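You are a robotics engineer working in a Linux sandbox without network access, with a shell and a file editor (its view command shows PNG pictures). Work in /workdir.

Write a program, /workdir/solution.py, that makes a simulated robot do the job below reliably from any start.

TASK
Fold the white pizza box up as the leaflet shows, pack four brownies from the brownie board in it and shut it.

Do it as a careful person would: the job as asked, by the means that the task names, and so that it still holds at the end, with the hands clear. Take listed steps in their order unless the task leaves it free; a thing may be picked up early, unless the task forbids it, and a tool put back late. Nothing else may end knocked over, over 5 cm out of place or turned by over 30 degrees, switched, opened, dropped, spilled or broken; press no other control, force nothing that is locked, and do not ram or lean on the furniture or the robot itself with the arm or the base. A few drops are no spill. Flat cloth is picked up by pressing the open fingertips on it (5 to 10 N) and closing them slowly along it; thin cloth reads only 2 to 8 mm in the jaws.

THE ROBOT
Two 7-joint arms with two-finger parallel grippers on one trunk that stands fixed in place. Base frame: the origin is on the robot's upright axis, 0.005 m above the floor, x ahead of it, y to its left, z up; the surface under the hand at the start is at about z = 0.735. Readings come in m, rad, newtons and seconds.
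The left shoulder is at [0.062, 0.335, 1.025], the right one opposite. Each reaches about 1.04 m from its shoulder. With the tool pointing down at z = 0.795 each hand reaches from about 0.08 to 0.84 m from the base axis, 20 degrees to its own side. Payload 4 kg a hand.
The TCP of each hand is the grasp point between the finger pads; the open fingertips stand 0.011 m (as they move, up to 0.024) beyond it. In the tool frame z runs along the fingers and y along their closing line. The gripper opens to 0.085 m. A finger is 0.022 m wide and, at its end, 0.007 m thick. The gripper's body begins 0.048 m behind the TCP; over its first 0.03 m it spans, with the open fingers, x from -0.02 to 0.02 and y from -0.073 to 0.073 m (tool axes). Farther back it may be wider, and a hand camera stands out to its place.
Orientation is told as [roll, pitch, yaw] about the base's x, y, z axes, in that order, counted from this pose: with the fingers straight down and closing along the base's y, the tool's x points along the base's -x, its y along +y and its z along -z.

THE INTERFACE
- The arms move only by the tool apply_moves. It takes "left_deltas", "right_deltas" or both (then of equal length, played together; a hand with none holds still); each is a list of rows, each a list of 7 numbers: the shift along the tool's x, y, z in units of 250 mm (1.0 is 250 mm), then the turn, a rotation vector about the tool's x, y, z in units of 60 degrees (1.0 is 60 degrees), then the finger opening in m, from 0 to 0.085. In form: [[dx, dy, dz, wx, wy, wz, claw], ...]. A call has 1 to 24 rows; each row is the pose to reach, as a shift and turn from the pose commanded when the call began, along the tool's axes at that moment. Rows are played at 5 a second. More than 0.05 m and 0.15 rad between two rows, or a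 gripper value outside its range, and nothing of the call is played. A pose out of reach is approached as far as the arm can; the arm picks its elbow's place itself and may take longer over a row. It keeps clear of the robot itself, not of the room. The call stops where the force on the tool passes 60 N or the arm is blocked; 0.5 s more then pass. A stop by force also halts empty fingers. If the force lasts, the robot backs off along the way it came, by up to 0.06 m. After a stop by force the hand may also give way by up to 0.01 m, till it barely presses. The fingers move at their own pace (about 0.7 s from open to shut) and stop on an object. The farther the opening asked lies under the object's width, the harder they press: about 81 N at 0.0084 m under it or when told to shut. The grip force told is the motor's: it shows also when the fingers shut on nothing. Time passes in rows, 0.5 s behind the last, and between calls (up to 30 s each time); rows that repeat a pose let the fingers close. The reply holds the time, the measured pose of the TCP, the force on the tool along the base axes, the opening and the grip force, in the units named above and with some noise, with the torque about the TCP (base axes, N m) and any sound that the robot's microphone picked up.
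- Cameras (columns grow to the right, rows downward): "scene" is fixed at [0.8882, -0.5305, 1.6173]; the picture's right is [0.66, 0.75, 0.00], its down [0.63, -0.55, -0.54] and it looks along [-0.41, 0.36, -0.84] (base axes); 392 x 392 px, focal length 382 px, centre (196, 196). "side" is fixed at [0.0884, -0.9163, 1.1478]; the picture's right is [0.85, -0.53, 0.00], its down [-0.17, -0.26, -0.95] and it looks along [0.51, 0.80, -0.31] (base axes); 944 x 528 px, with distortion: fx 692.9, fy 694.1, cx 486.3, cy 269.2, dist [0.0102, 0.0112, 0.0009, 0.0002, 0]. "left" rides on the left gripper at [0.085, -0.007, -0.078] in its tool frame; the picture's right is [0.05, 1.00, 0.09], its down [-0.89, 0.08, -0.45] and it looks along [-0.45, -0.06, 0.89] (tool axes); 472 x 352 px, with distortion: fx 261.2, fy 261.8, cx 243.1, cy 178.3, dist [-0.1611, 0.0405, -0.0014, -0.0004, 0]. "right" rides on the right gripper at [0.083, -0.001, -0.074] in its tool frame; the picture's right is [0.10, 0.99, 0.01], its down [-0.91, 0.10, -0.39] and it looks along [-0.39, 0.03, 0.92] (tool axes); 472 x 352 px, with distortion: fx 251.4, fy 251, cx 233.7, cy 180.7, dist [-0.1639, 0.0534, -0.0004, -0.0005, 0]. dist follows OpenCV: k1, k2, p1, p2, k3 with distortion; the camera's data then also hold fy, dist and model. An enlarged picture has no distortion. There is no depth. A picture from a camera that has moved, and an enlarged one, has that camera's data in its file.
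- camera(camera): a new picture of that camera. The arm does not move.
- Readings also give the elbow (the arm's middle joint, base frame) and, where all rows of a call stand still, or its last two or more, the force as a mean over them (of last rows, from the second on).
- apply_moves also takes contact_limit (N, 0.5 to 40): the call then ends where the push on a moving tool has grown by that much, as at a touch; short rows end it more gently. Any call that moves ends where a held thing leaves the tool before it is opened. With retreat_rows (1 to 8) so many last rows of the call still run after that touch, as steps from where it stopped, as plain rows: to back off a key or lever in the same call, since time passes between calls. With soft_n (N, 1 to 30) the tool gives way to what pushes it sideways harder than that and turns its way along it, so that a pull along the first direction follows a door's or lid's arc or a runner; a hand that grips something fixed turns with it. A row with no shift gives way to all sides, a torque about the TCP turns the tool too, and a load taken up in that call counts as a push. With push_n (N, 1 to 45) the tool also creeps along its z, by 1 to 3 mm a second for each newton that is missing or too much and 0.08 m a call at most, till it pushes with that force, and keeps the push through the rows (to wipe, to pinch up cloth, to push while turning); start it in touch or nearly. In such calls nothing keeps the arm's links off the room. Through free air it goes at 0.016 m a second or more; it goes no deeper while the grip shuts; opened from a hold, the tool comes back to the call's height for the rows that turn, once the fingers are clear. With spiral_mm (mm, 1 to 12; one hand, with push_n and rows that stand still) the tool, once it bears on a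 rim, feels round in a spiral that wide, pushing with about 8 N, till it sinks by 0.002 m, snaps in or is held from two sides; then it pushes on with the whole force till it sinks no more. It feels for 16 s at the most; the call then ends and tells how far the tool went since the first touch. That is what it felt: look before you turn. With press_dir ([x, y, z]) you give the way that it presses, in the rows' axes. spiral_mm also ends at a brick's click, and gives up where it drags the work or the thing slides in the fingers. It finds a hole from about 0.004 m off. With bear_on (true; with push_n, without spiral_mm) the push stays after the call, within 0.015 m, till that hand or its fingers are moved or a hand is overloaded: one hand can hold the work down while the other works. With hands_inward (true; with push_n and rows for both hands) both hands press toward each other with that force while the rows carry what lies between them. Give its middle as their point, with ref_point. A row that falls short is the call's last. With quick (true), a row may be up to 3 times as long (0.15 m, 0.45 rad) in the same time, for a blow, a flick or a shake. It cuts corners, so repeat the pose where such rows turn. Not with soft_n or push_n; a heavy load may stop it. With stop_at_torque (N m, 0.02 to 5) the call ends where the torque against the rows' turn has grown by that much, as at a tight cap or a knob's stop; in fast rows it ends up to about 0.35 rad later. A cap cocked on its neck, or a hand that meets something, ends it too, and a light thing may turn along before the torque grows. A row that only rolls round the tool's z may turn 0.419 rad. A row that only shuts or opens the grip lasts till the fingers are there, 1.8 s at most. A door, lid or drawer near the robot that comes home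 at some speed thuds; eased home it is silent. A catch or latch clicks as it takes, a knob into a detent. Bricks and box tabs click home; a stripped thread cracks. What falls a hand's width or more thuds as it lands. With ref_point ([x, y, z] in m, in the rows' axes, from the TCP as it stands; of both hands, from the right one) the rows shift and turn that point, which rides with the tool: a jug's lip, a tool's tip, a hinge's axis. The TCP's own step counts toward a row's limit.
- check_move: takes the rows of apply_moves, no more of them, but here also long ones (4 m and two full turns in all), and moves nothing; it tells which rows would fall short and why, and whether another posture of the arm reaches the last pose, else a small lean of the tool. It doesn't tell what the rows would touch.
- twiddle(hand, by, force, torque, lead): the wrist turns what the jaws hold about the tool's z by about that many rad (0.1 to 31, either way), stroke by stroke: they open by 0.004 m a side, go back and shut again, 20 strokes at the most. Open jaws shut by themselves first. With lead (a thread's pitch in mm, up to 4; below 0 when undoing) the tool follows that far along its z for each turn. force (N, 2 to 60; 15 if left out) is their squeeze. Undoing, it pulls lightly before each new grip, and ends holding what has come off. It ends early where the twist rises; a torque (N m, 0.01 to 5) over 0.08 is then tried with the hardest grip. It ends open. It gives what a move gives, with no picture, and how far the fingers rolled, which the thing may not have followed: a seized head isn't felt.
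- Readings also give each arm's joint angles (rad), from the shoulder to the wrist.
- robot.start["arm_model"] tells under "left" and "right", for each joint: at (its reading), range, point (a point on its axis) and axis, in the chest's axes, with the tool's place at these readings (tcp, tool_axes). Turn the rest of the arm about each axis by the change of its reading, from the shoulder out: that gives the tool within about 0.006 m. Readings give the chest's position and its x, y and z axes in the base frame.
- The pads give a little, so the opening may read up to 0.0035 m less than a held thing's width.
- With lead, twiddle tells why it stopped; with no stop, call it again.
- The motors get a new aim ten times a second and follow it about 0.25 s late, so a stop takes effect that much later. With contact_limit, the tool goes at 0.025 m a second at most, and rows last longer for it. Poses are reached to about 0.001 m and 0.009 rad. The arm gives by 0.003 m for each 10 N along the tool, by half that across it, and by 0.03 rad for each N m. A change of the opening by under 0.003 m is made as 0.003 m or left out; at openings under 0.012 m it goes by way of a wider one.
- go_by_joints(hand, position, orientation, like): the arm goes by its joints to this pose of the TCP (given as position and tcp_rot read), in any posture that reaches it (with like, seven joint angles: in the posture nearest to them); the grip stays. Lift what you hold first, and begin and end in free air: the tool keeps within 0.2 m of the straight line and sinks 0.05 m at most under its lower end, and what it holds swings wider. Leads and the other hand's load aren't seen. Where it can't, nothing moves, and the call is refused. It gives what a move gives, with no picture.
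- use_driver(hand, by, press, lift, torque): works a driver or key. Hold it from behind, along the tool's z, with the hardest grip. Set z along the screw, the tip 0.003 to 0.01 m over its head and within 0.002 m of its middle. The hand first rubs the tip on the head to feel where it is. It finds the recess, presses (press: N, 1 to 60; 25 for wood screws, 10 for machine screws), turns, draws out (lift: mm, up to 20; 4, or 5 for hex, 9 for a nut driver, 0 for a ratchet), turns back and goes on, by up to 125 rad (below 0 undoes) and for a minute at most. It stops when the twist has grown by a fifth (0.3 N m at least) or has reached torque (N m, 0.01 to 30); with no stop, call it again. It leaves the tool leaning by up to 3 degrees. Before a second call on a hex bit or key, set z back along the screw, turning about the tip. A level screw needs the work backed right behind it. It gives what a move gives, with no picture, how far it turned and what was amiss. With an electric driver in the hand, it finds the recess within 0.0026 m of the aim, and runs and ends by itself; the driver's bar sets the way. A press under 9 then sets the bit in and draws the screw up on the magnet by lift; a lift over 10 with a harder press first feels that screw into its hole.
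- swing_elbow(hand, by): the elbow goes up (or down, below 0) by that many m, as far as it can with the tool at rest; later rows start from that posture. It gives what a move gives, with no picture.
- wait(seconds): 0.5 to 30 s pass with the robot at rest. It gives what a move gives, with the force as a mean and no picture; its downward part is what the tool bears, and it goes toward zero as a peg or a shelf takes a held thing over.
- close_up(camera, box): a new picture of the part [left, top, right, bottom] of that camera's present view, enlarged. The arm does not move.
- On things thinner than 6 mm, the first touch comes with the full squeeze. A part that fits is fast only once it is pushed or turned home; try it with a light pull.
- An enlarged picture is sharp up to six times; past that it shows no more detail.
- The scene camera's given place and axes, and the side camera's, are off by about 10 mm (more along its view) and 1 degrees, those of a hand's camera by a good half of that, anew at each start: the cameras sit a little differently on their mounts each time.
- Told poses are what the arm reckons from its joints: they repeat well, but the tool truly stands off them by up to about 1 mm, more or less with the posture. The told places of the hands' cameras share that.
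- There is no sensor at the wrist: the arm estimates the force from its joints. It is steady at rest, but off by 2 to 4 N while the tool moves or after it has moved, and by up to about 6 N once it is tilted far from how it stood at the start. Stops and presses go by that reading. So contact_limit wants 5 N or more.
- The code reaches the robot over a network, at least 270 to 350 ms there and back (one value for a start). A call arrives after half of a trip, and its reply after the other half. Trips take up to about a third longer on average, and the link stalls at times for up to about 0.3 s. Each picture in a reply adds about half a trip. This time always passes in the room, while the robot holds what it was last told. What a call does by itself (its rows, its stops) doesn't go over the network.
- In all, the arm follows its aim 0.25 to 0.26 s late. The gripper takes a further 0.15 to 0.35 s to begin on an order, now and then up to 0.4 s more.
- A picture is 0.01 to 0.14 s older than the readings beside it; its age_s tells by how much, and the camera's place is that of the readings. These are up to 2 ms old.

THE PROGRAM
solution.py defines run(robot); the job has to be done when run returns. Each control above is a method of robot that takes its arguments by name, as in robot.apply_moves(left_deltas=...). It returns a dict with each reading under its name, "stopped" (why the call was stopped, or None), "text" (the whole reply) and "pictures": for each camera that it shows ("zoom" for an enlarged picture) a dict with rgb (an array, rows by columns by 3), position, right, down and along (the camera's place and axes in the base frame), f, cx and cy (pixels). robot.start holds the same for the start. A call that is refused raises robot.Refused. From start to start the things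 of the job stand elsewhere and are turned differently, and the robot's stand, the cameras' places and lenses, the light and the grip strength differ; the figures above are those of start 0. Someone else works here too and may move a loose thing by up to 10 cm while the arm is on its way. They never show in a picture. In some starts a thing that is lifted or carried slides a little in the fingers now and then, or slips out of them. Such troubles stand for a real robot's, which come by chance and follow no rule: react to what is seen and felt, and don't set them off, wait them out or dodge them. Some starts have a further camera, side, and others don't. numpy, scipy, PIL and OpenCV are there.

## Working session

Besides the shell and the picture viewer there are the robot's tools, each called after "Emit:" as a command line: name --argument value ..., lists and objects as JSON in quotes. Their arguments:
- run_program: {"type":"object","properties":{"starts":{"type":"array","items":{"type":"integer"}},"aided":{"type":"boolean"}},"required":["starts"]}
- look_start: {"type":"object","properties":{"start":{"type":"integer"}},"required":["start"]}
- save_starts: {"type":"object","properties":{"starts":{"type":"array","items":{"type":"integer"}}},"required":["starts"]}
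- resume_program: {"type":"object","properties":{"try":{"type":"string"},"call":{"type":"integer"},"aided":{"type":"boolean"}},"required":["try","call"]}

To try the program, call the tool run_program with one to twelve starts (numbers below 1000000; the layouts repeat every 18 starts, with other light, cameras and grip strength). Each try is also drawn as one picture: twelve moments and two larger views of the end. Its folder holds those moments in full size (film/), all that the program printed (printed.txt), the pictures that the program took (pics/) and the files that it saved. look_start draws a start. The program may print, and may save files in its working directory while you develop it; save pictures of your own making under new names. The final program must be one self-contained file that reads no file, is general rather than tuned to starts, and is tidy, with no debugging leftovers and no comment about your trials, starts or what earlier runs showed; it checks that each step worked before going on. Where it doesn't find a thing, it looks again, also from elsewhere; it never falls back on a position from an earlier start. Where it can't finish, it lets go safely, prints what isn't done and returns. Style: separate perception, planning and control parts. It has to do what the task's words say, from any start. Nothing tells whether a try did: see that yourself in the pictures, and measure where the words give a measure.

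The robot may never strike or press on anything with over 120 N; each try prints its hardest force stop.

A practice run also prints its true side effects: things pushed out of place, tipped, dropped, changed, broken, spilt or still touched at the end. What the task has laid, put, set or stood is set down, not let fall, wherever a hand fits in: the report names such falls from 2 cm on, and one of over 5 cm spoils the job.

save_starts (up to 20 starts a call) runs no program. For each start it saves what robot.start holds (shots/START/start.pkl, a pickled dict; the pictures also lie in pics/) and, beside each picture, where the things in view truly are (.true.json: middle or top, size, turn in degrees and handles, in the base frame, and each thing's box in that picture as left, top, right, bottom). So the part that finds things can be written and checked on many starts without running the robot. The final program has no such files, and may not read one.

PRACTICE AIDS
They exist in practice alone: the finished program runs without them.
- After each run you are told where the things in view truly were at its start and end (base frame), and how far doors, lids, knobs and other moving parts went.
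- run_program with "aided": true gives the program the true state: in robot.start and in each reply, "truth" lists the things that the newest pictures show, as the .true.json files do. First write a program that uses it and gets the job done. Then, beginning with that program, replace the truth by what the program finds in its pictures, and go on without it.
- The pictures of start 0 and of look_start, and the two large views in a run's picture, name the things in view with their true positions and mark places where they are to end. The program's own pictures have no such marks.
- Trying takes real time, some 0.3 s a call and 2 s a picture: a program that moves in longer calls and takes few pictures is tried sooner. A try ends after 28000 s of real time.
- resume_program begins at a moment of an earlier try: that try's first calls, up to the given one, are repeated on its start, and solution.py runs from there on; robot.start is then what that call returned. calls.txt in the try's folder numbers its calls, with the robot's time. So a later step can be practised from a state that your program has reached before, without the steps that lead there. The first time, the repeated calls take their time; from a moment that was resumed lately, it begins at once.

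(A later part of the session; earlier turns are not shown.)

```bash
cd /workdir && cat dev/src/1b_things.py dev/src/2a_planning.py
```

```text
Block = namedtuple("Block", "place size")


def dark_spots(view, low, high, height):
    """Middles of brownie-sized dark patches on this level, the clearest first."""
    chart = Chart(np.array(low[:2]) - 45, np.array(high[:2]) + 45, height, 2.0)
    red, shown = chart.read(view, view.rgb[..., 0])
    red = cv2.blur(red, (3, 3))
    core = ndimage.maximum_filter(cv2.blur(np.where(shown, red, np.float32(255)), (9, 9)), 7)
    ring = [np.roll(red * shown, (round(22 * sind(a)), round(22 * cosd(a))), (0, 1)) for a in range(0, 360, 20)]
    contrast = cv2.GaussianBlur(np.log((np.percentile(ring, 40, axis=0) + 5) / (core + 5)), (0, 0), 2)
    peaks = (contrast == ndimage.maximum_filter(contrast, 31)) & (contrast > 0.3)
    return chart.points[peaks][np.argsort(-contrast[peaks])]


def fit_block(views, foot, height, sizes, play):
    """The square block whose edges show best, standing within `play` of `foot`."""
    cell = sizes[0] / 90
    steps = np.arange(-sizes[1] / 2 - play, sizes[1] / 2 + play, cell)
    band = np.linspace(-0.4, 0.4, 15) * sizes[0]

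    def edge_strength(frame):
        strength = 0
        for view, level in itertools.product(views, (0, height)):
            pixels = view.project(frame.at(np.concatenate(np.meshgrid(steps, band, level), axis=-1)))
            colours = np.array([sample(view.rgb[..., k], pixels) for k in range(3)])
            slopes = ndimage.gaussian_filter1d(colours - 0.6 * colours[2], 1.3, order=1) * view.shows(pixels)
            in_sight = (level > 0) | (np.sign(steps) * (frame.local(view.eye)[0] - steps) > 0)
            strength = strength + np.linalg.norm(np.median(slopes, axis=1), axis=0) * in_sight
        return np.sqrt(strength)

    def best_at(frame):
        strengths = np.array([edge_strength(frame), edge_strength(frame.sub(0, 0, yaw=90))])
        pairs = [strengths[:, :-span] + strengths[:, span:] for span in range(90, int(sizes[1] / cell))]
        pair = max(pairs, key=lambda both: both.max(axis=1).sum())
        size = (len(steps) - pair.shape[1]) * cell
        return pair.max(axis=1).sum(), Block(frame.sub(*(steps[pair.argmax(axis=1)] + size / 2)), size)

    block = Block(Frame(foot), 0)
    for turns in (range(0, 90, 3), range(-4, 5)):
        block = max((best_at(block.place.sub(0, 0, yaw=by)) for by in turns), key=lambda found: found[0])[1]
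    return block


def beyond_block(block, points):
    """Level distances of the points from a block, below zero within it."""
    beyond = np.abs(block.place.local(points)[..., :2]) - block.size / 2
    return np.linalg.norm(np.maximum(beyond, 0), axis=-1) + np.minimum(beyond.max(axis=-1), 0)


def within(outline, points):
    """Which of the points, in the outline's own frame, lie inside it."""
    low = outline[:, :2].min(axis=0) - 2
    columns, rows = (outline[:, :2].max(axis=0) - low + 3).astype(int)
    mask = cv2.fillPoly(np.zeros((rows, columns), np.float32), [np.round(outline[:, :2] - low).astype(np.int32)], 1)
    return sample(mask, points[..., :2] - low) > 0.5


def table_edge(points, votes, headings):
    """The line that cuts off the most cells that aren't wood, as a frame with x pointing onto the table."""
    best = (np.inf, None)
    for angle in headings:
        depths = Frame(yaw=angle).local(points)[:, 0]
        order = np.argsort(depths)
        cut_off = np.cumsum(votes[order])
        if cut_off.min() < best[0]:
            best = (cut_off.min(), Frame(points[order[cut_off.argmin()]], angle))
    return best[1]


class Table:
    """A map of the table top: where it ends, and how far it is to the things that stand on it."""

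    def __init__(self, views, blank):
        self.chart = chart = Chart((100, -700), (1100, 800), blank.origin[2], 5.0)
        card = within(BLANK_OUTLINE, blank.local(chart.points))
        near_card = ndimage.binary_dilation(card, iterations=3)
        around = ndimage.binary_dilation(near_card, iterations=12) & ~near_card
        wood, pale = np.zeros(card.shape), np.zeros(card.shape)
        for hand in HANDS:
            warmth, shown = map(np.array, zip(*(chart.read(view, view.warmth) for view in views if view.name == hand)))
            if (shown & card).sum() > 100:
                warm = warmth > (np.median(warmth[shown & card]) + np.median(warmth[shown & around])) / 2
                wood += (shown & warm).sum(axis=0)
                pale += (shown & ~warm & ~near_card).sum(axis=0)
        votes = np.sign(wood - pale)
        near, left = chart.points[..., 0] < 520, chart.points[..., 1] > 450
        front = table_edge(chart.points[near], votes[near], range(-20, 21))
        self.edges = [front, table_edge(chart.points[left], votes[left], [front.yaw - 90])]
        far = (chart.points[..., 0] > 650) & (chart.points[..., 1] < 150) & ~near_card
        covered = ((pale > 0) | far) & (wood == 0) & (self.from_edge(chart.points) > 30)
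        parts, _ = ndimage.label(ndimage.binary_opening(covered, np.ones((3, 3))))
        stand = (parts > 0) & (np.bincount(parts.ravel())[parts] * chart.cell ** 2 > 12000)
        stand[:, -1] = True
        self.to_stand = chart.cell * ndimage.distance_transform_edt(~stand)
        self.board = None

    def from_edge(self, points):
        return np.min([edge.local(points)[..., 0] for edge in self.edges], axis=0)

    def clearance(self, points):
        """Distances to the leaflet's stand, the board with its brownies and what juts over the table's left end."""
        height = points[..., 2] - self.chart.height
        stand = np.hypot(sample(self.to_stand, self.chart.cells(points)), np.maximum(height - STAND_HEIGHT, 0))
        board = np.maximum(beyond_block(self.board, points), height - BOARD_HEIGHT - BROWNIE_HEIGHT)
        return np.min([stand, board, self.edges[1].local(points)[..., 0] - np.clip(height, 0, 80)], axis=0)


def find_board(views, table):
    """The board, looked for under the dark spots of the view that shows most of them."""
    top = table.chart.height + BOARD_HEIGHT + BROWNIE_HEIGHT
    spots = [dark_spots(view, (200, -650), (800, 600), top) for view in views]
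    spots = max((found[table.from_edge(found) > 25][:4] for found in spots), key=len)
    if len(spots) < 3:
        raise Failure("the brownies aren't found")
    return fit_block(views, (*spots.mean(axis=0)[:2], table.chart.height), BOARD_HEIGHT, BOARD_SIZES, 45)


def ground_under(point, table, box):
    """The point on the box's floor, the board or the table that lies under this one."""
    if within(TRAY_OUTLINE, box.local([point]))[0]:
        height = CARD
    else:
        height = BOARD_HEIGHT if beyond_block(table.board, point) < 0 else 0
    return np.array([point[0], point[1], table.chart.height + height])


def find_brownies(view, table, box):
    """The brownies that one picture shows from nearly above."""
    top = table.chart.height + BOARD_HEIGHT / 2 + BROWNIE_HEIGHT
    spots = dark_spots(view, view.eye - 230, view.eye + 230, top)
    return [fit_block([view], ground_under(spot, table, box), BROWNIE_HEIGHT, BROWNIE_SIZES, 14)
            for spot in spots[table.from_edge(spots) > 25]]


def darkness(view, place):
    """How dark the patch is where a brownie at this place has its top, against the whole picture."""
    patch = place.at([(x, y, BROWNIE_HEIGHT) for x in range(-12, 13, 3) for y in range(-12, 13, 3)])
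    red = view.rgb[..., 0]
    return 1 - np.percentile(sample(red, view.project(patch)), 40) / np.median(red[view.clear > 0])

# ------------------------------------------------------------------------- planning

Stroke = namedtuple("Stroke", "poses step dwell", defaults=(40, 0))
SHOULDER = {"left": np.array([60.0, 335.0, 1025.0]), "right": np.array([60.0, -335.0, 1025.0])}
UPPER_ARM, FOREARM, WRIST = 421.0, 314.0, 310.0


def divided(start, poses, step, most_turn=0.14):
    """The way through the poses, cut into rows."""
    rows = []
    for pose in poses:
        rotation = Rotation.from_matrix(start.axes.T @ pose.axes).as_rotvec()
        shift = pose.tcp - start.tcp
        count = int(np.ceil(max(np.linalg.norm(shift) / step, np.linalg.norm(rotation) / most_turn, 0.5) - 1e-6))
        rows += [Pose(start.tcp + shift * k / count,
                      start.axes @ Rotation.from_rotvec(rotation * k / count).as_matrix(), pose.opening)
                 for k in range(1, count)] + [pose]
        start = pose
    return rows


def lean_and_roll(hand, pose):
    """The hand's lean as a rotation vector, and its camera's heading, counted round from the arm's."""
    axis = np.cross(UP, -pose.axes[:, 2])
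    lean = axis / max(np.linalg.norm(axis), 1e-9) * np.arccos(np.clip(-pose.axes[2, 2], -1, 1))
    camera = heading(Rotation.from_rotvec(-lean).apply(pose.axes[:, 0]))
    arm = heading(pose.tcp - WRIST * pose.axes[:, 2] - SHOULDER[hand])
    return lean, arm + wrap(camera - arm)


def free_way(hand, start, goal):
    """Poses on the straight line to the goal, on which the camera never faces its shoulder."""
    (lean0, roll0), (lean1, roll1) = lean_and_roll(hand, start), lean_and_roll(hand, goal)
    count = int(abs(roll1 - roll0) // 60) + 1
    return [Pose(start.tcp + (goal.tcp - start.tcp) * t,
                 Rotation.from_rotvec(lean0 + (lean1 - lean0) * t).as_matrix()
                 @ turn("z", roll0 + (roll1 - roll0) * t + 180) @ TOOL_DOWN, goal.opening)
            for t in np.arange(1, count) / count] + [goal]


def elbows(hand, wrists):
    """Where the elbow stands for these wrist places, if it is as high as it can be."""
    line = wrists - SHOULDER[hand]
    length = np.linalg.norm(line, axis=-1, keepdims=True)
    way = line / length
    along = np.clip((length ** 2 + UPPER_ARM ** 2 - FOREARM ** 2) / (2 * length), -UPPER_ARM, UPPER_ARM)
    across = UP - way * way[..., 2:]
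    across /= np.linalg.norm(across, axis=-1, keepdims=True)
    return SHOULDER[hand] + along * way + np.sqrt(UPPER_ARM ** 2 - along ** 2) * across


def reach_margin(hand, poses, shifts=np.zeros(3)):
    """How much reach is left at the worst of the poses, for each shift of them; a degree counts 2 mm."""
    fingers, camera = (np.array([pose.axes[:, k] for pose in poses]) for k in (2, 0))
    wrists = np.array([pose.tcp for pose in poses]) - WRIST * fingers + np.asarray(shifts)[..., None, :]
    length = np.linalg.norm(wrists - SHOULDER[hand], axis=-1)
    forearm = wrists - elbows(hand, wrists)
    forearm /= np.linalg.norm(forearm, axis=-1, keepdims=True)
    bend = np.degrees(np.arccos(np.clip((forearm * fingers).sum(axis=-1), -1, 1)))
    roll = np.degrees(np.arctan2((forearm * np.cross(fingers, camera)).sum(axis=-1), (forearm * camera).sum(axis=-1)))
    roll_left = 172 - np.abs(roll) + 3 * np.maximum(25 - bend, 0)
    return np.min([733 - length, length - 250, 3 * (116 - bend), 2 * roll_left], axis=(0, -1))


def arm_give(hand, pose):
    """How the arm yields to a force, in mm for each newton: pushed up, it also swings outward."""
    line = pose.tips - SHOULDER[hand]
    reach, axes = np.linalg.norm(line[:2]), turn("z", heading(line))
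    swing = np.clip((reach - 190) / 1200, 0.06, 0.27)
    return axes @ np.array([[0.6, 0, swing], [0, 0.6, 0], [swing, 0, 0.14 + reach / 1170]]) @ axes.T


def arm_spheres(hand, pose):
    wrist = pose.tcp - WRIST * pose.axes[:, 2]
    elbow = elbows(hand, wrist)
    links = np.vstack([np.linspace(SHOULDER[hand], elbow, 8), np.linspace(elbow, wrist, 7)])
    middles, radii = pose.spheres()
    return np.vstack([middles, links]), np.concatenate([radii, np.full(len(links), 52)])


def arm_gaps(hand, poses, other_poses):
    """The room between one arm in all these poses and the other arm in each of its own."""
    middles, radii = (np.concatenate(part) for part in zip(*(arm_spheres(hand, pose) for pose in poses)))
    others = [arm_spheres(OTHER[hand], pose) for pose in other_poses]
    return [(cdist(middles, other) - radii[:, None] - other_radii).min() + 30 for other, other_radii in others]


def poses_of(strokes):
    return [pose for stroke in strokes for pose in stroke.poses]


def survey_poses(hand):
    side, y = (1, 300) if hand == "left" else (-1, -200)
    room = Frame()
    return [room.hand(560, y, 1150, 0, 85, 45, 180), room.hand(480, y, 1060, 0, 85, 10, 180),
            room.hand(460, y, 1060, side * 85, 85)]


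def rest_pose(hand):
    return Frame().hand(480, 400 if hand == "left" else -250, 1020, -60 if hand == "left" else 60, 85)


def lookout_poses(spot, height):
    """Both hands over a spot, their cameras facing each other."""
    middle = Frame((np.clip(spot[0], 420, 640), np.clip(spot[1], 40, 250), spot[2]), -90)
    return {hand: middle.hand(side * 125, 0, height, outward(-side), 85, 15, outward(side))
            for hand, side in zip(HANDS, BOTH)}


def hover_pose(hand, spot, height, swing=0.0, lean=0.0):
    """Over a spot or as near as the arm gets at ease, the camera swung out of the arm's line."""
    line = (spot - SHOULDER[hand]) * (1, 1, 0)
    length = np.linalg.norm(line)
    x, y, _ = SHOULDER[hand] + line * np.clip(length, 400 + 330 * sind(lean), 620 + 330 * sind(lean)) / length
    return Frame((x, y, spot[2]), heading(line) + swing).hand(0, 0, height, 0, 85, lean, 180)
```

```bash
cd /workdir && cat dev/src/2b_folds.py dev/src/2c_places.py
```

```text
# The folds. A flap's frame lies on its crease, with x pointing outward along the flat flap.

def outward(side):
    return 90 - 90 * side


def pressing_pose(box, x, y, camera, lean, toward):
    """Shut fingers, their lowest corner on the box's floor."""
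    corner = 11 * abs(cosd(camera - toward)) + 7 * abs(sind(camera - toward))
    return box.hand(x, y, CARD + corner * sind(lean), camera, 0, lean, toward)


def side_strokes(box, side, camera):
    """A pad lifts the side wall by its edge, then folds it far over, so that it springs back upright."""
    flap = box.sub(side * SIDE_X, 0, yaw=outward(side))
    bite, radius = SIDE - 9, 0.7 * SIDE

    def pad(x, z):
        return flap.hand(x, 0, z + 0.7, camera - outward(side), 60, 6, 0, pad=0)

    over = [pad(SIDE, 2), pad(0.75 * SIDE, 0.41 * SIDE), pad(0.5 * SIDE, 0.58 * SIDE)]
    over += [pad(radius * cosd(a) + 1.5 * sind(a), 1.5 + radius * sind(a) - 1.5 * cosd(a))
             for a in np.linspace(90, 155, 5)]
    return [Stroke([pad(SIDE + 8, 70), pad(SIDE + 8, 8)]),
            Stroke([pad(SIDE + 8, -3), pad(bite, -3), pad(bite, -3)], 5),
            Stroke([pad(bite * cosd(a), (bite + 2) * sind(a)) for a in np.linspace(6, 55, 9)], 6),
            Stroke([pad(SIDE + 6, 23), pad(SIDE + 6, 3)], 12),
            Stroke(over, 9, dwell=6),
            Stroke(over[-2:2:-1] + [pad(0.5 * SIDE, radius + 5), pad(0.5 * SIDE, 80)], 15)]


def ear_strokes(box, side, end):
    """Shut fingers fold an ear flat against its side wall, from where it springs back square."""
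    slope = 77

    def behind(angle, up=16):
        thick = 1.5 + 11 * abs(sind(angle)) + 7 * abs(cosd(angle))
        along, inward = 36 * cosd(angle) + thick * sind(angle), 36 * sind(angle) - thick * cosd(angle)
        return box.hand(side * (SIDE_X + up * cosd(slope) - inward * sind(slope)), end * (EAR_Y + along),
                        1.5 + up * sind(slope) + inward * cosd(slope) / 2, 90, 0, 12, outward(side))

    return [Stroke([behind(-20, 70), behind(-20)]),
            Stroke([behind(a) for a in np.linspace(0, 90, 7)], 10),
            Stroke([behind(a) for a in np.linspace(90, 170, 7)] + [behind(170)] * 3, 10),
            Stroke([behind(a) for a in np.linspace(170, 90, 4)] + [behind(90, 80)], 15)]


def upright_strokes(box, side):
    """Pushes a side wall back upright after its ears were folded."""
    flap = box.sub(side * SIDE_X, 0, yaw=outward(side))

    def tips(x, z):
        return flap.hand(x, 0, z, 90 - outward(side))

    return [Stroke([tips(30, 85), tips(30, 30)]), Stroke([tips(7, 30), tips(7, 30), tips(25, 30)], 8),
            Stroke([tips(30, 90)])]


def front_frame(box):
    return box.sub(0, -END_Y, yaw=-90)


def on_inner_wall(wall, bend, along):
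    """A point on the inner wall's back, with the front wall at one angle and the inner wall bent by another."""
    angle = wall + bend
    return (WALL * cosd(wall) + along * cosd(angle) + 1.5 * sind(angle),
            1.5 + WALL * sind(wall) + along * sind(angle) - 1.5 * cosd(angle))


def front_lift_strokes(box):
    """A pad lifts the front's free edge and breaks its creases."""
    flap, length = front_frame(box), WALL + INNER_WALL

    def pad(x, z, lean=7):
        return flap.hand(x, 0, z + 0.7, -90, 50, lean, 0, pad=0)

    def on_edge(wall, bend, bite, lean=7):
        x, z = on_inner_wall(wall, bend, INNER_WALL)
        return pad(x - bite, z - 3, lean)

    def on_back(wall, bend):
        x, z = on_inner_wall(wall, bend, 44)
        return pad(x - 2 * sind(wall + bend), z + 2 * cosd(wall + bend), 0)

    return [Stroke([pad(length + 8, 90), pad(length + 8, 8)]),
            Stroke([pad(length + 8, -3), pad(length - 10, -3), pad(length - 10, -3)], 5),
            Stroke([pad(length - 11, 15), pad(length - 10, 5), pad(length + 3, 4), pad(length + 3, -1),
                    pad(length - 10, -1)], 4),
            Stroke([on_edge(3, 4, 10), on_edge(6, 11, 10), on_edge(9, 22, 9), on_edge(12, 36, 7, 3)], 8),
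            Stroke([on_edge(15, 52, 5, 0), on_edge(20, 70, 3, 0)], 8),
            *(Stroke([on_back(*angles)], 8) for angles in ((30, 80), (48, 74), (65, 71), (82, 69))),
            Stroke([pad(5, 76, 0), pad(40, 72, 0), pad(70, 72, 0), pad(70, 100, 0)], 15)]


def front_roll_strokes(box):
    """Rolls the inner wall over the ears and squeezes it against the front wall at its foot."""
    flap = front_frame(box)

    def tips(x, z):
        return flap.hand(x, 0, z, -90)

    def inner_pad(x, z, opening, lean=0):
        return flap.hand(x, 0, z, -90, opening, lean, 0, pad=180)

    strokes = [Stroke([tips(85, 100)] * 4 + [tips(85, 62)])]
    for wall, bend in ((36, 38), (52, 48), (68, 58), (81, 70), (83, 86), (85, 102)):
        x, z = on_inner_wall(wall, bend, 40)
        strokes.append(Stroke([tips(x + 5, z)], 7))
    strokes += [Stroke([inner_pad(-33, 45.5, 0, -14)], 7),
                Stroke([inner_pad(-33, 45.5, opening, -14) for opening in [*range(4, 45, 4), 44, 44]], 7),
                Stroke([inner_pad(-37, 42, 44)], 7)]
    for angle, radius in ((15, 32), (30, 34), (45, 36), (55, 38), (63, 42)):
        x = -7 - radius * cosd(angle) - 1.5 * sind(angle)
        strokes.append(Stroke([inner_pad(x, 42 - radius * sind(angle), 5 - x)] * 2, 5))
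    return strokes + [Stroke([inner_pad(2 - opening, 4.5, opening)] * 3, 5) for opening in (26, 22, 18, 14, 10, 7)]


def front_seat_strokes(box):
    """Lets go of the front and presses on its top, which puts the tabs into their slots."""
    flap = front_frame(box)
    astride = flap.hand(-3, 0, 6, -90, 26)

    def tips(z):
        return flap.hand(-6, 0, z, -90)

    return [Stroke([astride] * 4, 5), Stroke([astride.shifted(70 * UP)]), Stroke([tips(70)] * 4 + [tips(52)]),
            *(Stroke([tips(z)], 4) for z in (44, 40, 36))]


def lid_lift_strokes(box):
    """A pad lifts the lid by the edge of its flap till it stands, and the fingers take hold of it."""
    flap, length = box.sub(0, END_Y, yaw=90), WALL + LID + FLAP
    bite = LID + FLAP - 7

    def pad(x, z, lean=7):
        return flap.hand(x, 0, z + 0.8, -90, 44, lean, 0, pad=0)

    def on_lid(wall, slope, along=bite, lean=7):
        return pad(WALL * cosd(wall) + along * cosd(slope), WALL * sind(wall) + along * sind(slope) - 1, lean)

    standing = lid_frame(box, 8, 90)
    return [Stroke([pad(length + 8, 90), pad(length + 8, 8)]),
            Stroke([pad(length + 8, -3), pad(length - 7, -3), pad(length - 7, -3)], 5),
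            Stroke([on_lid(2, 5), on_lid(4, 12)], 10),
            Stroke([on_lid(5, 22), on_lid(4, 35)], 12),
            Stroke([on_lid(2, 50), on_lid(2, 62)], 15),
            Stroke([on_lid(5, 75, 160, 3), on_lid(8, 89, 155, 0)], 20),
            Stroke([on_lid(8, 89, 125, 0)] + [standing.hand(0, 1.5 - gap / 2, 125, 0, gap) for gap in (30, 20, 10)]
                   + [standing.hand(0, 0, 125, 0, 1)] * 4)]


def back_wall_strokes(box):
    """Pulls the held lid forward till the back wall stands, and lets both spring back."""
    def holding(wall, slope, opening=1, up=125):
        return lid_frame(box, wall, slope).hand(0, 0, up, 0, opening)

    return [Stroke([holding(25, 90), holding(45, 90), holding(60, 93)], 10),
            Stroke([holding(75, 97), holding(92, 100)], 10),
            Stroke([holding(70, 88), holding(50, 80)] + [holding(50, 80, 40)] * 4, 20),
            Stroke([holding(45, 70, 40), holding(45, 70, 40, 200)], 20)]


LID_AT_REST = (38.5, 72)


def wing_pinch(box, side, angle, opening, up=105):
    wing = lid_frame(box, *LID_AT_REST).sub(side * WING_X, 0, yaw=-side * angle)
    return wing.hand(side * 28, 0, up, 0, opening, 15, outward(side))


def wing_grasp_strokes(box, side):
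    return [Stroke([box.hand(side * 112, 160, 215, 0, 50)] + [wing_pinch(box, side, 0, 50, up) for up in (138, 105)]),
            Stroke([wing_pinch(box, side, 0, 1)] * 2)]


def wing_turn_strokes(box, side):
    """Turns the held wing in as far as the fingers fit, and lets it go."""
    def turning(start, end, count):
        return [wing_pinch(box, side, angle, 1) for angle in np.linspace(start, end, count)]

    return [Stroke(turning(0, 60, 9)), Stroke(turning(60, 125, 9)),
            Stroke(turning(125, 60, 5) + [wing_pinch(box, side, 60, 25)] * 2 + [wing_pinch(box, side, 60, 25, 200)])]


def across_wing(box, side, out, front, up=116, back=1.5, opening=None, lean=25, away=0):
    """One pad behind the lid near a wing's crease, the other by `out` and `front` from it, on the wing."""
    span = np.array([out / cosd(lean), front])
    width = np.linalg.norm(span)
    axes = turn("y", side * lean) @ turn("z", side * np.degrees(np.arctan2(*span)))
    pivot = lid_frame(box, LID_AT_REST[0] + 8, 90).sub(side * (WING_X - 20 + away), back, up, axes=axes)
    return pivot.hand(side * 11, -width / 2, 0, 0, width if opening is None else opening)


def wing_flatten_strokes(box, side):
    """Squeezes a wing flat against the lid, from where it springs back square."""
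    def across(*place, **more):
        return across_wing(box, side, *place, **more)

    def folding(start, end, count):
        return [across(20 + 26 * cosd(a) + 1.5 * sind(a), 1.5 + 26 * sind(a) - 1.5 * cosd(a))
                for a in np.linspace(start, end, count)]

    return [Stroke([across(50, 35, up, 58, lean=0, away=55) for up in (170, 116)]
                   + [across(50, 35, 116, 58), across(50, 35), across(46, 24), across(46, 24)]),
            Stroke(folding(55, 100, 7)), Stroke(folding(100, 140, 6)),
            Stroke([across(0, 14), across(0, 8), across(0, 7, opening=5)])]


def wing_release_strokes(box, side):
    return [Stroke([across_wing(box, side, 0, 7, opening=50), across_wing(box, side, 15, 60, back=45),
                    across_wing(box, side, 15, 60, 190, 60, lean=0, away=10)])]


def flap_pinch(box, share, angle, opening, up=12):
    """On the lid's flap, with the lid laid back by a share of the way that keeps the hand upright."""
    wall, slope = np.array(LID_AT_REST) * (1 - share) + np.array([28, 50]) * share
    return lid_frame(box, wall, slope).sub(-40, 0, LID, axes=turn("x", angle)).hand(0, 0, up, 0, opening)


def flap_grasp_strokes(box):
    return [Stroke([flap_pinch(box, 0, 0, 50, 60), flap_pinch(box, 0, 0, 50)]), Stroke([flap_pinch(box, 0, 0, 1)] * 2)]


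def flap_turn_strokes(box):
    """Creases the flap only so far that its spring later holds the lid shut."""
    return [Stroke([flap_pinch(box, t, 100 * t, 1) for t in np.linspace(0, 1, 11)]),
            Stroke([flap_pinch(box, t, 50 + 50 * t, 1) for t in np.linspace(1, 0, 6)]),
            Stroke([flap_pinch(box, 0, 50, 30)] * 2 + [flap_pinch(box, 0, 50, 30, 60)])]


BERTHS = [(-35, 37), (35, 37), (-35, -23), (35, -23)]
GRIP_HEIGHT = 4.0


def brownie_pose(place, height, opening):
    """The fingers astride a brownie's place, closing along its x."""
    return place.hand(0, 2, GRIP_HEIGHT + height, 90, opening, 8, -90)


def laying_strokes(box, berth, opening):
    place = box.sub(*berth, CARD)
    return [Stroke([brownie_pose(place, height, opening) for height in (60, 12)], 20),
            Stroke([brownie_pose(place, 0.5, opening)], 5)]


def shutting_turns(box):
    """Strokes of both hands in turn: the left lays the lid over, the right tucks its flap in."""
    def front(y, z, lean=45):
        return box.hand(0, y - 7 * cosd(lean), z - 7 * sind(lean), 0, 0, lean, -90)

    def back(y, z):
        return box.hand(0, y + 7, z, 0)

    def on_flap(slope, bend):
        angle = slope + bend
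        return front(END_Y + LID * cosd(slope) + 20 * cosd(angle) + 1.5 * sind(angle),
                     1.5 + WALL + LID * sind(slope) + 20 * sind(angle) - 1.5 * cosd(angle), 30)

    return [("left", Stroke([back(250, 220), back(230, 58)])),
            ("right", Stroke([front(-100, 90), front(-100, 32), front(-79, 32)])),
            *(("left", Stroke([back(*spot)], 10)) for spot in ((130, 58), (100, 58), (80, 60), (62, 60), (48, 57))),
            ("right", Stroke([front(-125, 40), front(-125, 135, 30), on_flap(143, 50)])),
            ("right", Stroke([on_flap(150, 50), on_flap(159, 50)], 10)),
            ("left", Stroke([back(55, 75), back(100, 60), back(100, 30), back(79, 30)], 20)),
            ("right", Stroke([on_flap(159, bend) for bend in (70, 85, 100, 112)], 5)),
            ("right", Stroke([on_flap(164, 112), on_flap(169, 108)], 5)),
            ("right", Stroke([front(-90, 55, 30), front(-90, 110, 20)], 15)),
            ("right", Stroke([front(-48, 100, 15), front(-48, 60, 15)], 15)),
            ("right", Stroke([front(-48, 46, 15)], 5))]



# Where the box has to lie for the folds, and how the other hand holds it down.

Work = namedtuple("Work", "hand parts stances")


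def stances(spots, headings, leans=(25,)):
    return [(x, y, toward + roll, lean, toward)
            for (x, y), toward, lean, roll in itertools.product(spots, headings, leans, (0, 180))]


def side_stances(side):
    return stances([(-side * 40, 0)], outward(-side) + np.array([0, -30, 30, -60, 60]))


def near_hand(side):
    return "right" if side > 0 else "left"


def side_work(side, hand, camera):
    return Work(hand, [partial(side_strokes, side=side, camera=camera)], side_stances(side))


def ears_work(side):
    parts = [partial(ear_strokes, side=side, end=end) for end in BOTH] + [partial(upright_strokes, side=side)]
    return Work(near_hand(side), parts, side_stances(side))


def wing_work(side):
    parts = (wing_grasp_strokes, wing_turn_strokes, wing_flatten_strokes, wing_release_strokes)
    return Work("left", [partial(part, side=side) for part in parts], TRAY_STANCES)


TRAY_STANCES = stances([(0, -25)], (-90, -120, -60), (20,)) + stances([(25, 0)], (0, -30), (20,))
FRONT_WORK = Work("right", [front_lift_strokes, front_roll_strokes, front_seat_strokes],
                  stances([(0, 45), (-20, 38)], (135, 155)))
LID_WORK = Work("left", [lid_lift_strokes, back_wall_strokes], TRAY_STANCES)
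FLAP_WORK = Work("left", [flap_grasp_strokes, flap_turn_strokes], TRAY_STANCES)
SHUTTING_WORK = Work("right", [lambda box: [stroke for hand, stroke in shutting_turns(box) if hand == "right"]], [])
PACKING_WORK = Work("right", [partial(laying_strokes, berth=berth, opening=40) for berth in BERTHS], [])


def margin(table, hand, poses, shifts=np.zeros(3)):
    """What is left of reach, of room round the hand and of table under low fingers, for each shift."""
    middles, radii = (np.concatenate(part) for part in zip(*(pose.spheres() for pose in poses)))
    middles = middles + np.asarray(shifts)[..., None, :]
    aloft = 10 * np.maximum(middles[..., 2] - table.chart.height - 15, 0)
    room = np.minimum(table.clearance(middles) - radii + 10, 2 * table.from_edge(middles) + aloft)
    return np.minimum(reach_margin(hand, poses, shifts), room.min(axis=-1))


def work_margins(table, box, work, shifts=np.zeros(3)):
    """Margins of the working hand, and of the holding hand in each of its stances."""
    poses = poses_of([stroke for part in work.parts for stroke in part(box)])[::2]
    holding = [pressing_pose(box, *stance) for stance in work.stances]
    gaps = arm_gaps(work.hand, poses, holding)
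    return margin(table, work.hand, poses, shifts), np.array(
        [np.minimum(margin(table, OTHER[work.hand], [pose], shifts), gap) for pose, gap in zip(holding, gaps)])


def work_margin(table, box, work, shifts=np.zeros(3)):
    working, holding = work_margins(table, box, work, shifts)
    return np.minimum(working, holding.max(axis=0)) if work.stances else working


def best_stance(table, box, work):
    return work.stances[np.minimum(work_margins(table, box, work)[1], 35).argmax()]


def best_side(table, box, sides):
    """The side wall to raise next, and the work that does it with the most room."""
    options = [(side, side_work(side, hand, camera)) for side in sides
               for hand in (near_hand(side), near_hand(-side)) for camera in (90, -90)]
    return max(options, key=lambda option: min(work_margin(table, box, option[1]), 35))


def best_place(table, works, outline, yaws):
    """The place for the box that leaves these works the most room."""
    middle = np.array([480, 160, table.chart.height])
    shifts = np.array([(x, y, 0) for x in range(-90, 140, 10) for y in range(-140, 150, 10)])
    floor = np.array([(x * SIDE_X, y * END_Y, 0) for x in BOTH for y in BOTH])
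    best = (np.inf, None)
    for yaw in yaws:
        box = Frame(middle, yaw)
        card, corners = (box.at(points) + shifts[:, None] for points in (outline, floor))
        margins = [work_margin(table, box, work, shifts) for work in works]
        margins += [2 * table.clearance(card).min(axis=1) - 20, table.from_edge(card).min(axis=1) + 50,
                    2 * table.from_edge(corners).min(axis=1) + 10]
        strain = np.exp(-np.clip(margins, -300, 100) / 12).sum(axis=0)
        if strain.min() < best[0]:
            best = (strain.min(), Frame(middle + shifts[strain.argmin()], yaw))
    return best[1]


def sliding_way(table, grips, outline, start, goal):
    """The grip and the places by which the box is slid to open ground, turned there and slid to the goal."""
    pivot = (outline.min(axis=0) + outline.max(axis=0)) / 2
    first, last = start.at(pivot), goal.at(pivot)
    yaws = start.yaw + wrap(goal.yaw - start.yaw) * np.clip(np.arange(-4, 13) / 8, 0, 1)
    best = (np.inf, None)
    for x, y in itertools.product(range(-120, 121, 30), range(-60, 181, 30)):
        via = (first + last) / 2 + (x, y, 0)
        middles = np.vstack([np.linspace(first, via, 5), [via] * 7, np.linspace(via, last, 5)])
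        places = [Frame(middle, yaw).sub(*-pivot) for middle, yaw in zip(middles, yaws)]
        card = np.array([place.at(outline) for place in places])
        room = np.concatenate([table.clearance(card).min(axis=1), table.from_edge(card).min(axis=1) + 25])
        cost = np.exp(-room / 10).sum() + np.linalg.norm(np.diff(middles, axis=0), axis=1).sum() / 500
        for grip in grips:
            strain = cost + 10 * np.exp(-margin(table, grip.hand, [grip.pose(place) for place in places]) / 15)
            if strain < best[0]:
                best = (strain, (grip, places))
    return best[1]


class WallGrip(namedtuple("WallGrip", "hand x y camera thickness")):
    """A hold on a standing wall, by which the box is slid."""

    def pose(self, box, play=-2, height=18):
        return box.hand(self.x, self.y, height, self.camera, self.thickness + play)


def side_grips(side):
    return [WallGrip(hand, side * SIDE_X, 0, camera, CARD) for hand in HANDS for camera in (90, -90)]


TRAY_GRIPS = [WallGrip("right", 0, 3.5 - END_Y, camera, 3 * CARD) for camera in (180, 0)]


def best_grasp(table, brownies, others):
    """The brownie to take next, its place turned so that the fingers have most room on its x."""
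    def merit(brownie):
        fingers = brownie.place.at([(x * (brownie.size / 2 + 12), y, 0) for x in BOTH for y in (-10, 0, 10)])
        room = min([20] + [beyond_block(other, fingers).min() for other in brownies + others
                           if np.linalg.norm(other.place.origin - brownie.place.origin) > 10])
        poses = [brownie_pose(brownie.place, height, 70) for height in (45, 70)]
        return min(room, margin(table, "right", poses)) - abs(wrap(brownie.place.yaw + 20)) / 30

    return max((Block(place.sub(0, 0, yaw=by), size) for place, size in brownies for by in range(0, 360, 90)), key=merit)
```

```bash
cd /workdir && cat dev/src/3_control.py dev/dbg.py dev/run_a.py
```

```text
# -------------------------------------------------------------------------- control

ELBOW_UP = [0, 0.5, 0, 1.6, 0, 1, 0]


class Arms:
    """Moves the hands through poses in the base frame, and takes pictures."""

    def __init__(self, robot):
        self.robot, self.reply = robot, robot.start
        self.commanded = {hand: self.pose(hand) for hand in HANDS}
        self.wanted = dict(self.commanded)
        self.mounts = {name: np.zeros(6) for name in ("scene",) + HANDS}
        self.heard = ""

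    def pose(self, hand):
        axes = Rotation.from_euler("xyz", self.reply[hand + "_tcp_rot"]).as_matrix() @ TOOL_DOWN
        opening = float(np.clip(self.reply[hand + "_width"] * 1000, 0, 85))
        return Pose(np.array(self.reply[hand + "_position"]) * 1000, axes, opening)

    def force(self, hand):
        return np.array(self.reply[hand + "_ft_force"])

    def grip(self, hand):
        return self.reply[hand + "_grip_force"]

    def look(self, camera):
        picture = self.robot.camera(camera=camera)["pictures"][camera]
        return View(camera, picture, self.mounts[camera], {hand: self.pose(hand) for hand in HANDS})

    def wait(self, seconds):
        self.reply = self.robot.wait(seconds=seconds)

    def rows(self, hand, poses):
        start = self.commanded[hand]
        return [[*((pose.tcp - start.tcp) @ start.axes / 250),
                 *(Rotation.from_matrix(start.axes.T @ pose.axes).as_rotvec() / np.radians(60)),
                 float(pose.opening) / 1000] for pose in poses]

    def move(self, step=40, touch=None, **ways):
        """Leads the hands through their poses, `step` at most in a row.

        With `touch`, ends at a push of that many newtons and tells whether there was one.
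        """
        paths = {hand: divided(self.commanded[hand], way, step) for hand, way in ways.items()}
        options = {"contact_limit": touch} if touch else {}
        for _ in range(max(map(len, paths.values())) + 8):
            for hand in HANDS:
                if hand not in paths and self.wanted[hand] is not self.commanded[hand]:
                    paths[hand] = [self.wanted[hand]]
            paths = {hand: divided(self.commanded[hand], path, 45) for hand, path in paths.items()}
            count = max(map(len, paths.values()))
            paths = {hand: path + path[-1:] * (count - len(path)) for hand, path in paths.items()}
            played = self.send({hand: path[:24] for hand, path in paths.items()}, options)
            if self.reply["stopped"] and "left the tool" not in self.reply["text"]:
                self.wanted.update({hand: self.commanded[hand] for hand in (ways if touch else HANDS)})
                if touch:
                    return True
                raise Failure("an arm was stopped: %s" % self.reply["stopped"])
            if played == count:
                return False
            paths = {hand: path[played:] for hand, path in paths.items()}
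        raise Failure("an arm keeps stopping")

    def send(self, paths, options):
        """Plays one call, keeps track of the commanded poses and tells how many rows are behind."""
        self.reply = self.robot.apply_moves(
            **{hand + "_deltas": self.rows(hand, path) for hand, path in paths.items()}, **options)
        self.heard += self.reply.get("heard") or ""
        stop = re.search(r"stopped in row (\d+)", self.reply["text"])
        shortfalls = re.findall(r"(left|right) hand out of reach.*?row (\d+)", self.reply["text"])
        played = min([len(path) for path in paths.values()] + [int(row) for _, row in shortfalls])
        for hand, path in paths.items():
            self.commanded[hand] = self.wanted[hand] = path[played - 1]
        if stop or self.reply["stopped"]:
            self.commanded = {hand: self.pose(hand).opened(self.wanted[hand].opening) for hand in HANDS}
            return (int(stop.group(1)) if stop else played) - 1
        for hand, _ in shortfalls:
            aim = self.wanted[hand]
            self.commanded[hand] = self.wanted[hand] = self.pose(hand).opened(aim.opening)
            if len(divided(self.commanded[hand], [aim], 15, 0.2)) > 1:
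                raise Failure("the %s hand can't reach its place" % hand)
        return played

    def play(self, hand, strokes):
        for stroke in strokes:
            self.move(stroke.step, **{hand: stroke.poses})
            if stroke.dwell:
                self.wait(stroke.dwell)

    def travel(self, **goals):
        """Through free air, the wrists turning the way round that their joints allow."""
        self.move(**{hand: free_way(hand, self.commanded[hand], goal) for hand, goal in goals.items()})

    def rise(self, hand, level):
        """Eases any push, then goes straight up till the fingertips are at this level."""
        pose = self.commanded[hand]._replace(tcp=self.pose(hand).tcp)
        if pose.tips[2] < level - 3:
            self.move(25, **{hand: [pose, pose, pose.shifted(UP * (level - pose.tips[2]))]})

    def press(self, hand, pose, force):
        """Pushes straight down on what lies under the fingertips in this pose."""
        self.move(**{hand: [pose.shifted(6 * UP)]})
        unloaded = self.force(hand)
        missing = 0.6 * force * UP
        for _ in range(4):
            pose = pose.shifted(-arm_give(hand, pose) @ missing)
            self.move(5, **{hand: [pose]})
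            missing = force * UP - (self.force(hand) - unloaded)
            if np.linalg.norm(missing) < 3.5:
                break
        if missing[2] > 0.6 * force:
            raise Failure("the %s hand finds nothing to press on" % hand)

    def unwind(self, hand, goal):
        """Goes to a pose in free air with the elbow up and the wrist in the middle of its range."""
        try:
            self.reply = self.robot.go_by_joints(
                hand=hand, position=list(goal.tcp / 1000), like=ELBOW_UP,
                orientation=list(Rotation.from_matrix(goal.axes @ TOOL_DOWN).as_euler("xyz")))
        except self.robot.Refused:
            self.travel(**{hand: goal})
            return
        reached = self.pose(hand) if self.reply["stopped"] else goal
        self.commanded[hand] = self.wanted[hand] = reached.opened(self.wanted[hand].opening)



import pickle,sys,traceback
np.set_printoptions(suppress=True,precision=1,linewidth=200)
def things(r):
    t=r.get('truth') or []
    return t['things'] if isinstance(t,dict) else t
SEEN={}; SHOTS=[]; JOB=[None]; TRUE={}; NCALL=[0]
def log(*a):
    with open('log.txt','a') as f: print(*a,file=f)
def ang(r):
    o=[]
    for t in things(r):
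        k=''.join(w[0] for w in t['name'][16:].split()).upper()
        if 'now' in t and abs(t['now']-SEEN.get(k,0))>=2.5: o.append(k+'=%d'%t['now']); SEEN[k]=t['now']
        if t['name']=='white pizza box': TRUE['box']=Frame(np.array(t['centre'])*1000-[0,0,1.5],t['yaw']); TRUE['tilt']=t['tilt']
    return ' '.join(sorted(o))
def err():
    j=JOB[0]
    if j.box is None or 'box' not in TRUE: return ''
    return 'e(%.1f %.1f %.1f %.1f)'%(*j.box.local(TRUE['box'].origin),wrap(TRUE['box'].yaw-j.box.yaw))+(' tilt%d'%TRUE['tilt'] if TRUE['tilt']>1 else '')
def _look(self,camera):
    r=self.robot.camera(camera=camera); picture=r['pictures'][camera]
    hands={h:self.pose(h) for h in HANDS}
    f=sys._getframe(1); names=[]
    while f and len(names)<8: names.append(f.f_code.co_name); f=f.f_back
    pickle.dump(dict(name=camera,picture=picture,hands={h:tuple(p) for h,p in hands.items()},truth=things(r),mount=self.mounts[camera].copy(),time=self.reply['time'],who=names,box=getattr(JOB[0],'box',None) and (JOB[0].box.origin,JOB[0].box.yaw)),open('v%03d.pkl'%len(SHOTS),'wb'))
    SHOTS.append(1); self.reply=dict(self.reply,truth=r.get('truth'))
    return View(camera,picture,self.mounts[camera],hands)
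Arms.look=_look
class Counted:
    def __init__(s,r): s.r=r; s.start=r.start; s.Refused=r.Refused
    def __getattr__(s,n):
        def call(**k):
            NCALL[0]+=1; r=getattr(s.r,n)(**k)
            notes=[l[:170] for l in r['text'].split('\n') if any(w in l for w in('stopped in','out of reach','leant'))]
            if notes or r.get('heard'): log('  ! c%d'%NCALL[0],*notes,r.get('heard') or '')
            return r
        return call
def traced(cls,name,extra=lambda s,*a,**k:''):
    f=getattr(cls,name)
    def g(s,*a,**k):
        r=f(s,*a,**k); A=JOB[0].arms; x=ang(A.reply)
        log('c%d t%d v%d %s'%(NCALL[0],A.reply['time'],len(SHOTS),name),extra(s,*a,**k),err(),x)
        return r
    setattr(cls,name,g)
def ints(v): return ','.join('%d'%round(x) for x in v)
place=lambda s,*a,**k:ints([*s.box.origin,s.box.yaw])
BR=[]
def brownies():
    b=[t for t in things(JOB[0].arms.reply) if t['name']=='brownie']
    return b
def berr(k):
    b=brownies()
    if not b: return '?'
    t=min(b,key=lambda t:np.linalg.norm(np.array(t['centre'])*1000-k.place.origin))
    return '(%s y%d s%.1f/%d t%d)'%(ints(k.place.local(np.array(t['centre'])*1000)),wrap(t['yaw']-k.place.yaw,90),k.size,t['size'][0]*1000,t.get('tilt',0))
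traced(Job,'survey',place); traced(Job,'slide',place)
traced(Job,'locate',lambda s,*a,**k:'%.2f'%s.agreement)
traced(Job,'begin',lambda s,w:ints(s.arms.force(OTHER[w.hand])))
for n in ('fold_ears_of','fold_wing'): traced(Job,n,lambda s,*a:s.note)
traced(Job,'close_in',lambda s,*a:berr(s.note[0])+berr(s.note[1])+' d%.2f'%s.note[2])
traced(Job,'take',lambda s,p,z:'sq%.1f f%.1f '%(z-s.arms.pose('right').opening,s.arms.grip('right'))+berr(Block(p,z)))
traced(Job,'expect_held',lambda s,p,h:'d%.2f f%.1f '%(s.note,s.arms.grip('right'))+berr(Block(p.sub(0,0,h),0)))
traced(Arms,'play',lambda s,h,*a:'%s w%.1f'%(h[0],s.pose(h).opening))
_print=print
def print(*a,**k):
    _print(*a,**k)
    if 'file' not in k: log('PRINT c%d'%NCALL[0],*a)
def run(robot):
    j=JOB[0]=Job(Counted(robot))
    try:
        j.attempt(j.survey); j.raise_sides(); j.fold_ears(); j.fold_front(); j.raise_lid(); j.fold_lid_flaps(); j.pack(); j.shut()
        j.arms.wait(10); j.locate()
    except Exception as e:
        print('FAILED',e); log(traceback.format_exc()[-600:])
    log('END',' '.join('%s=%d'%kv for kv in sorted(SEEN.items())))
```

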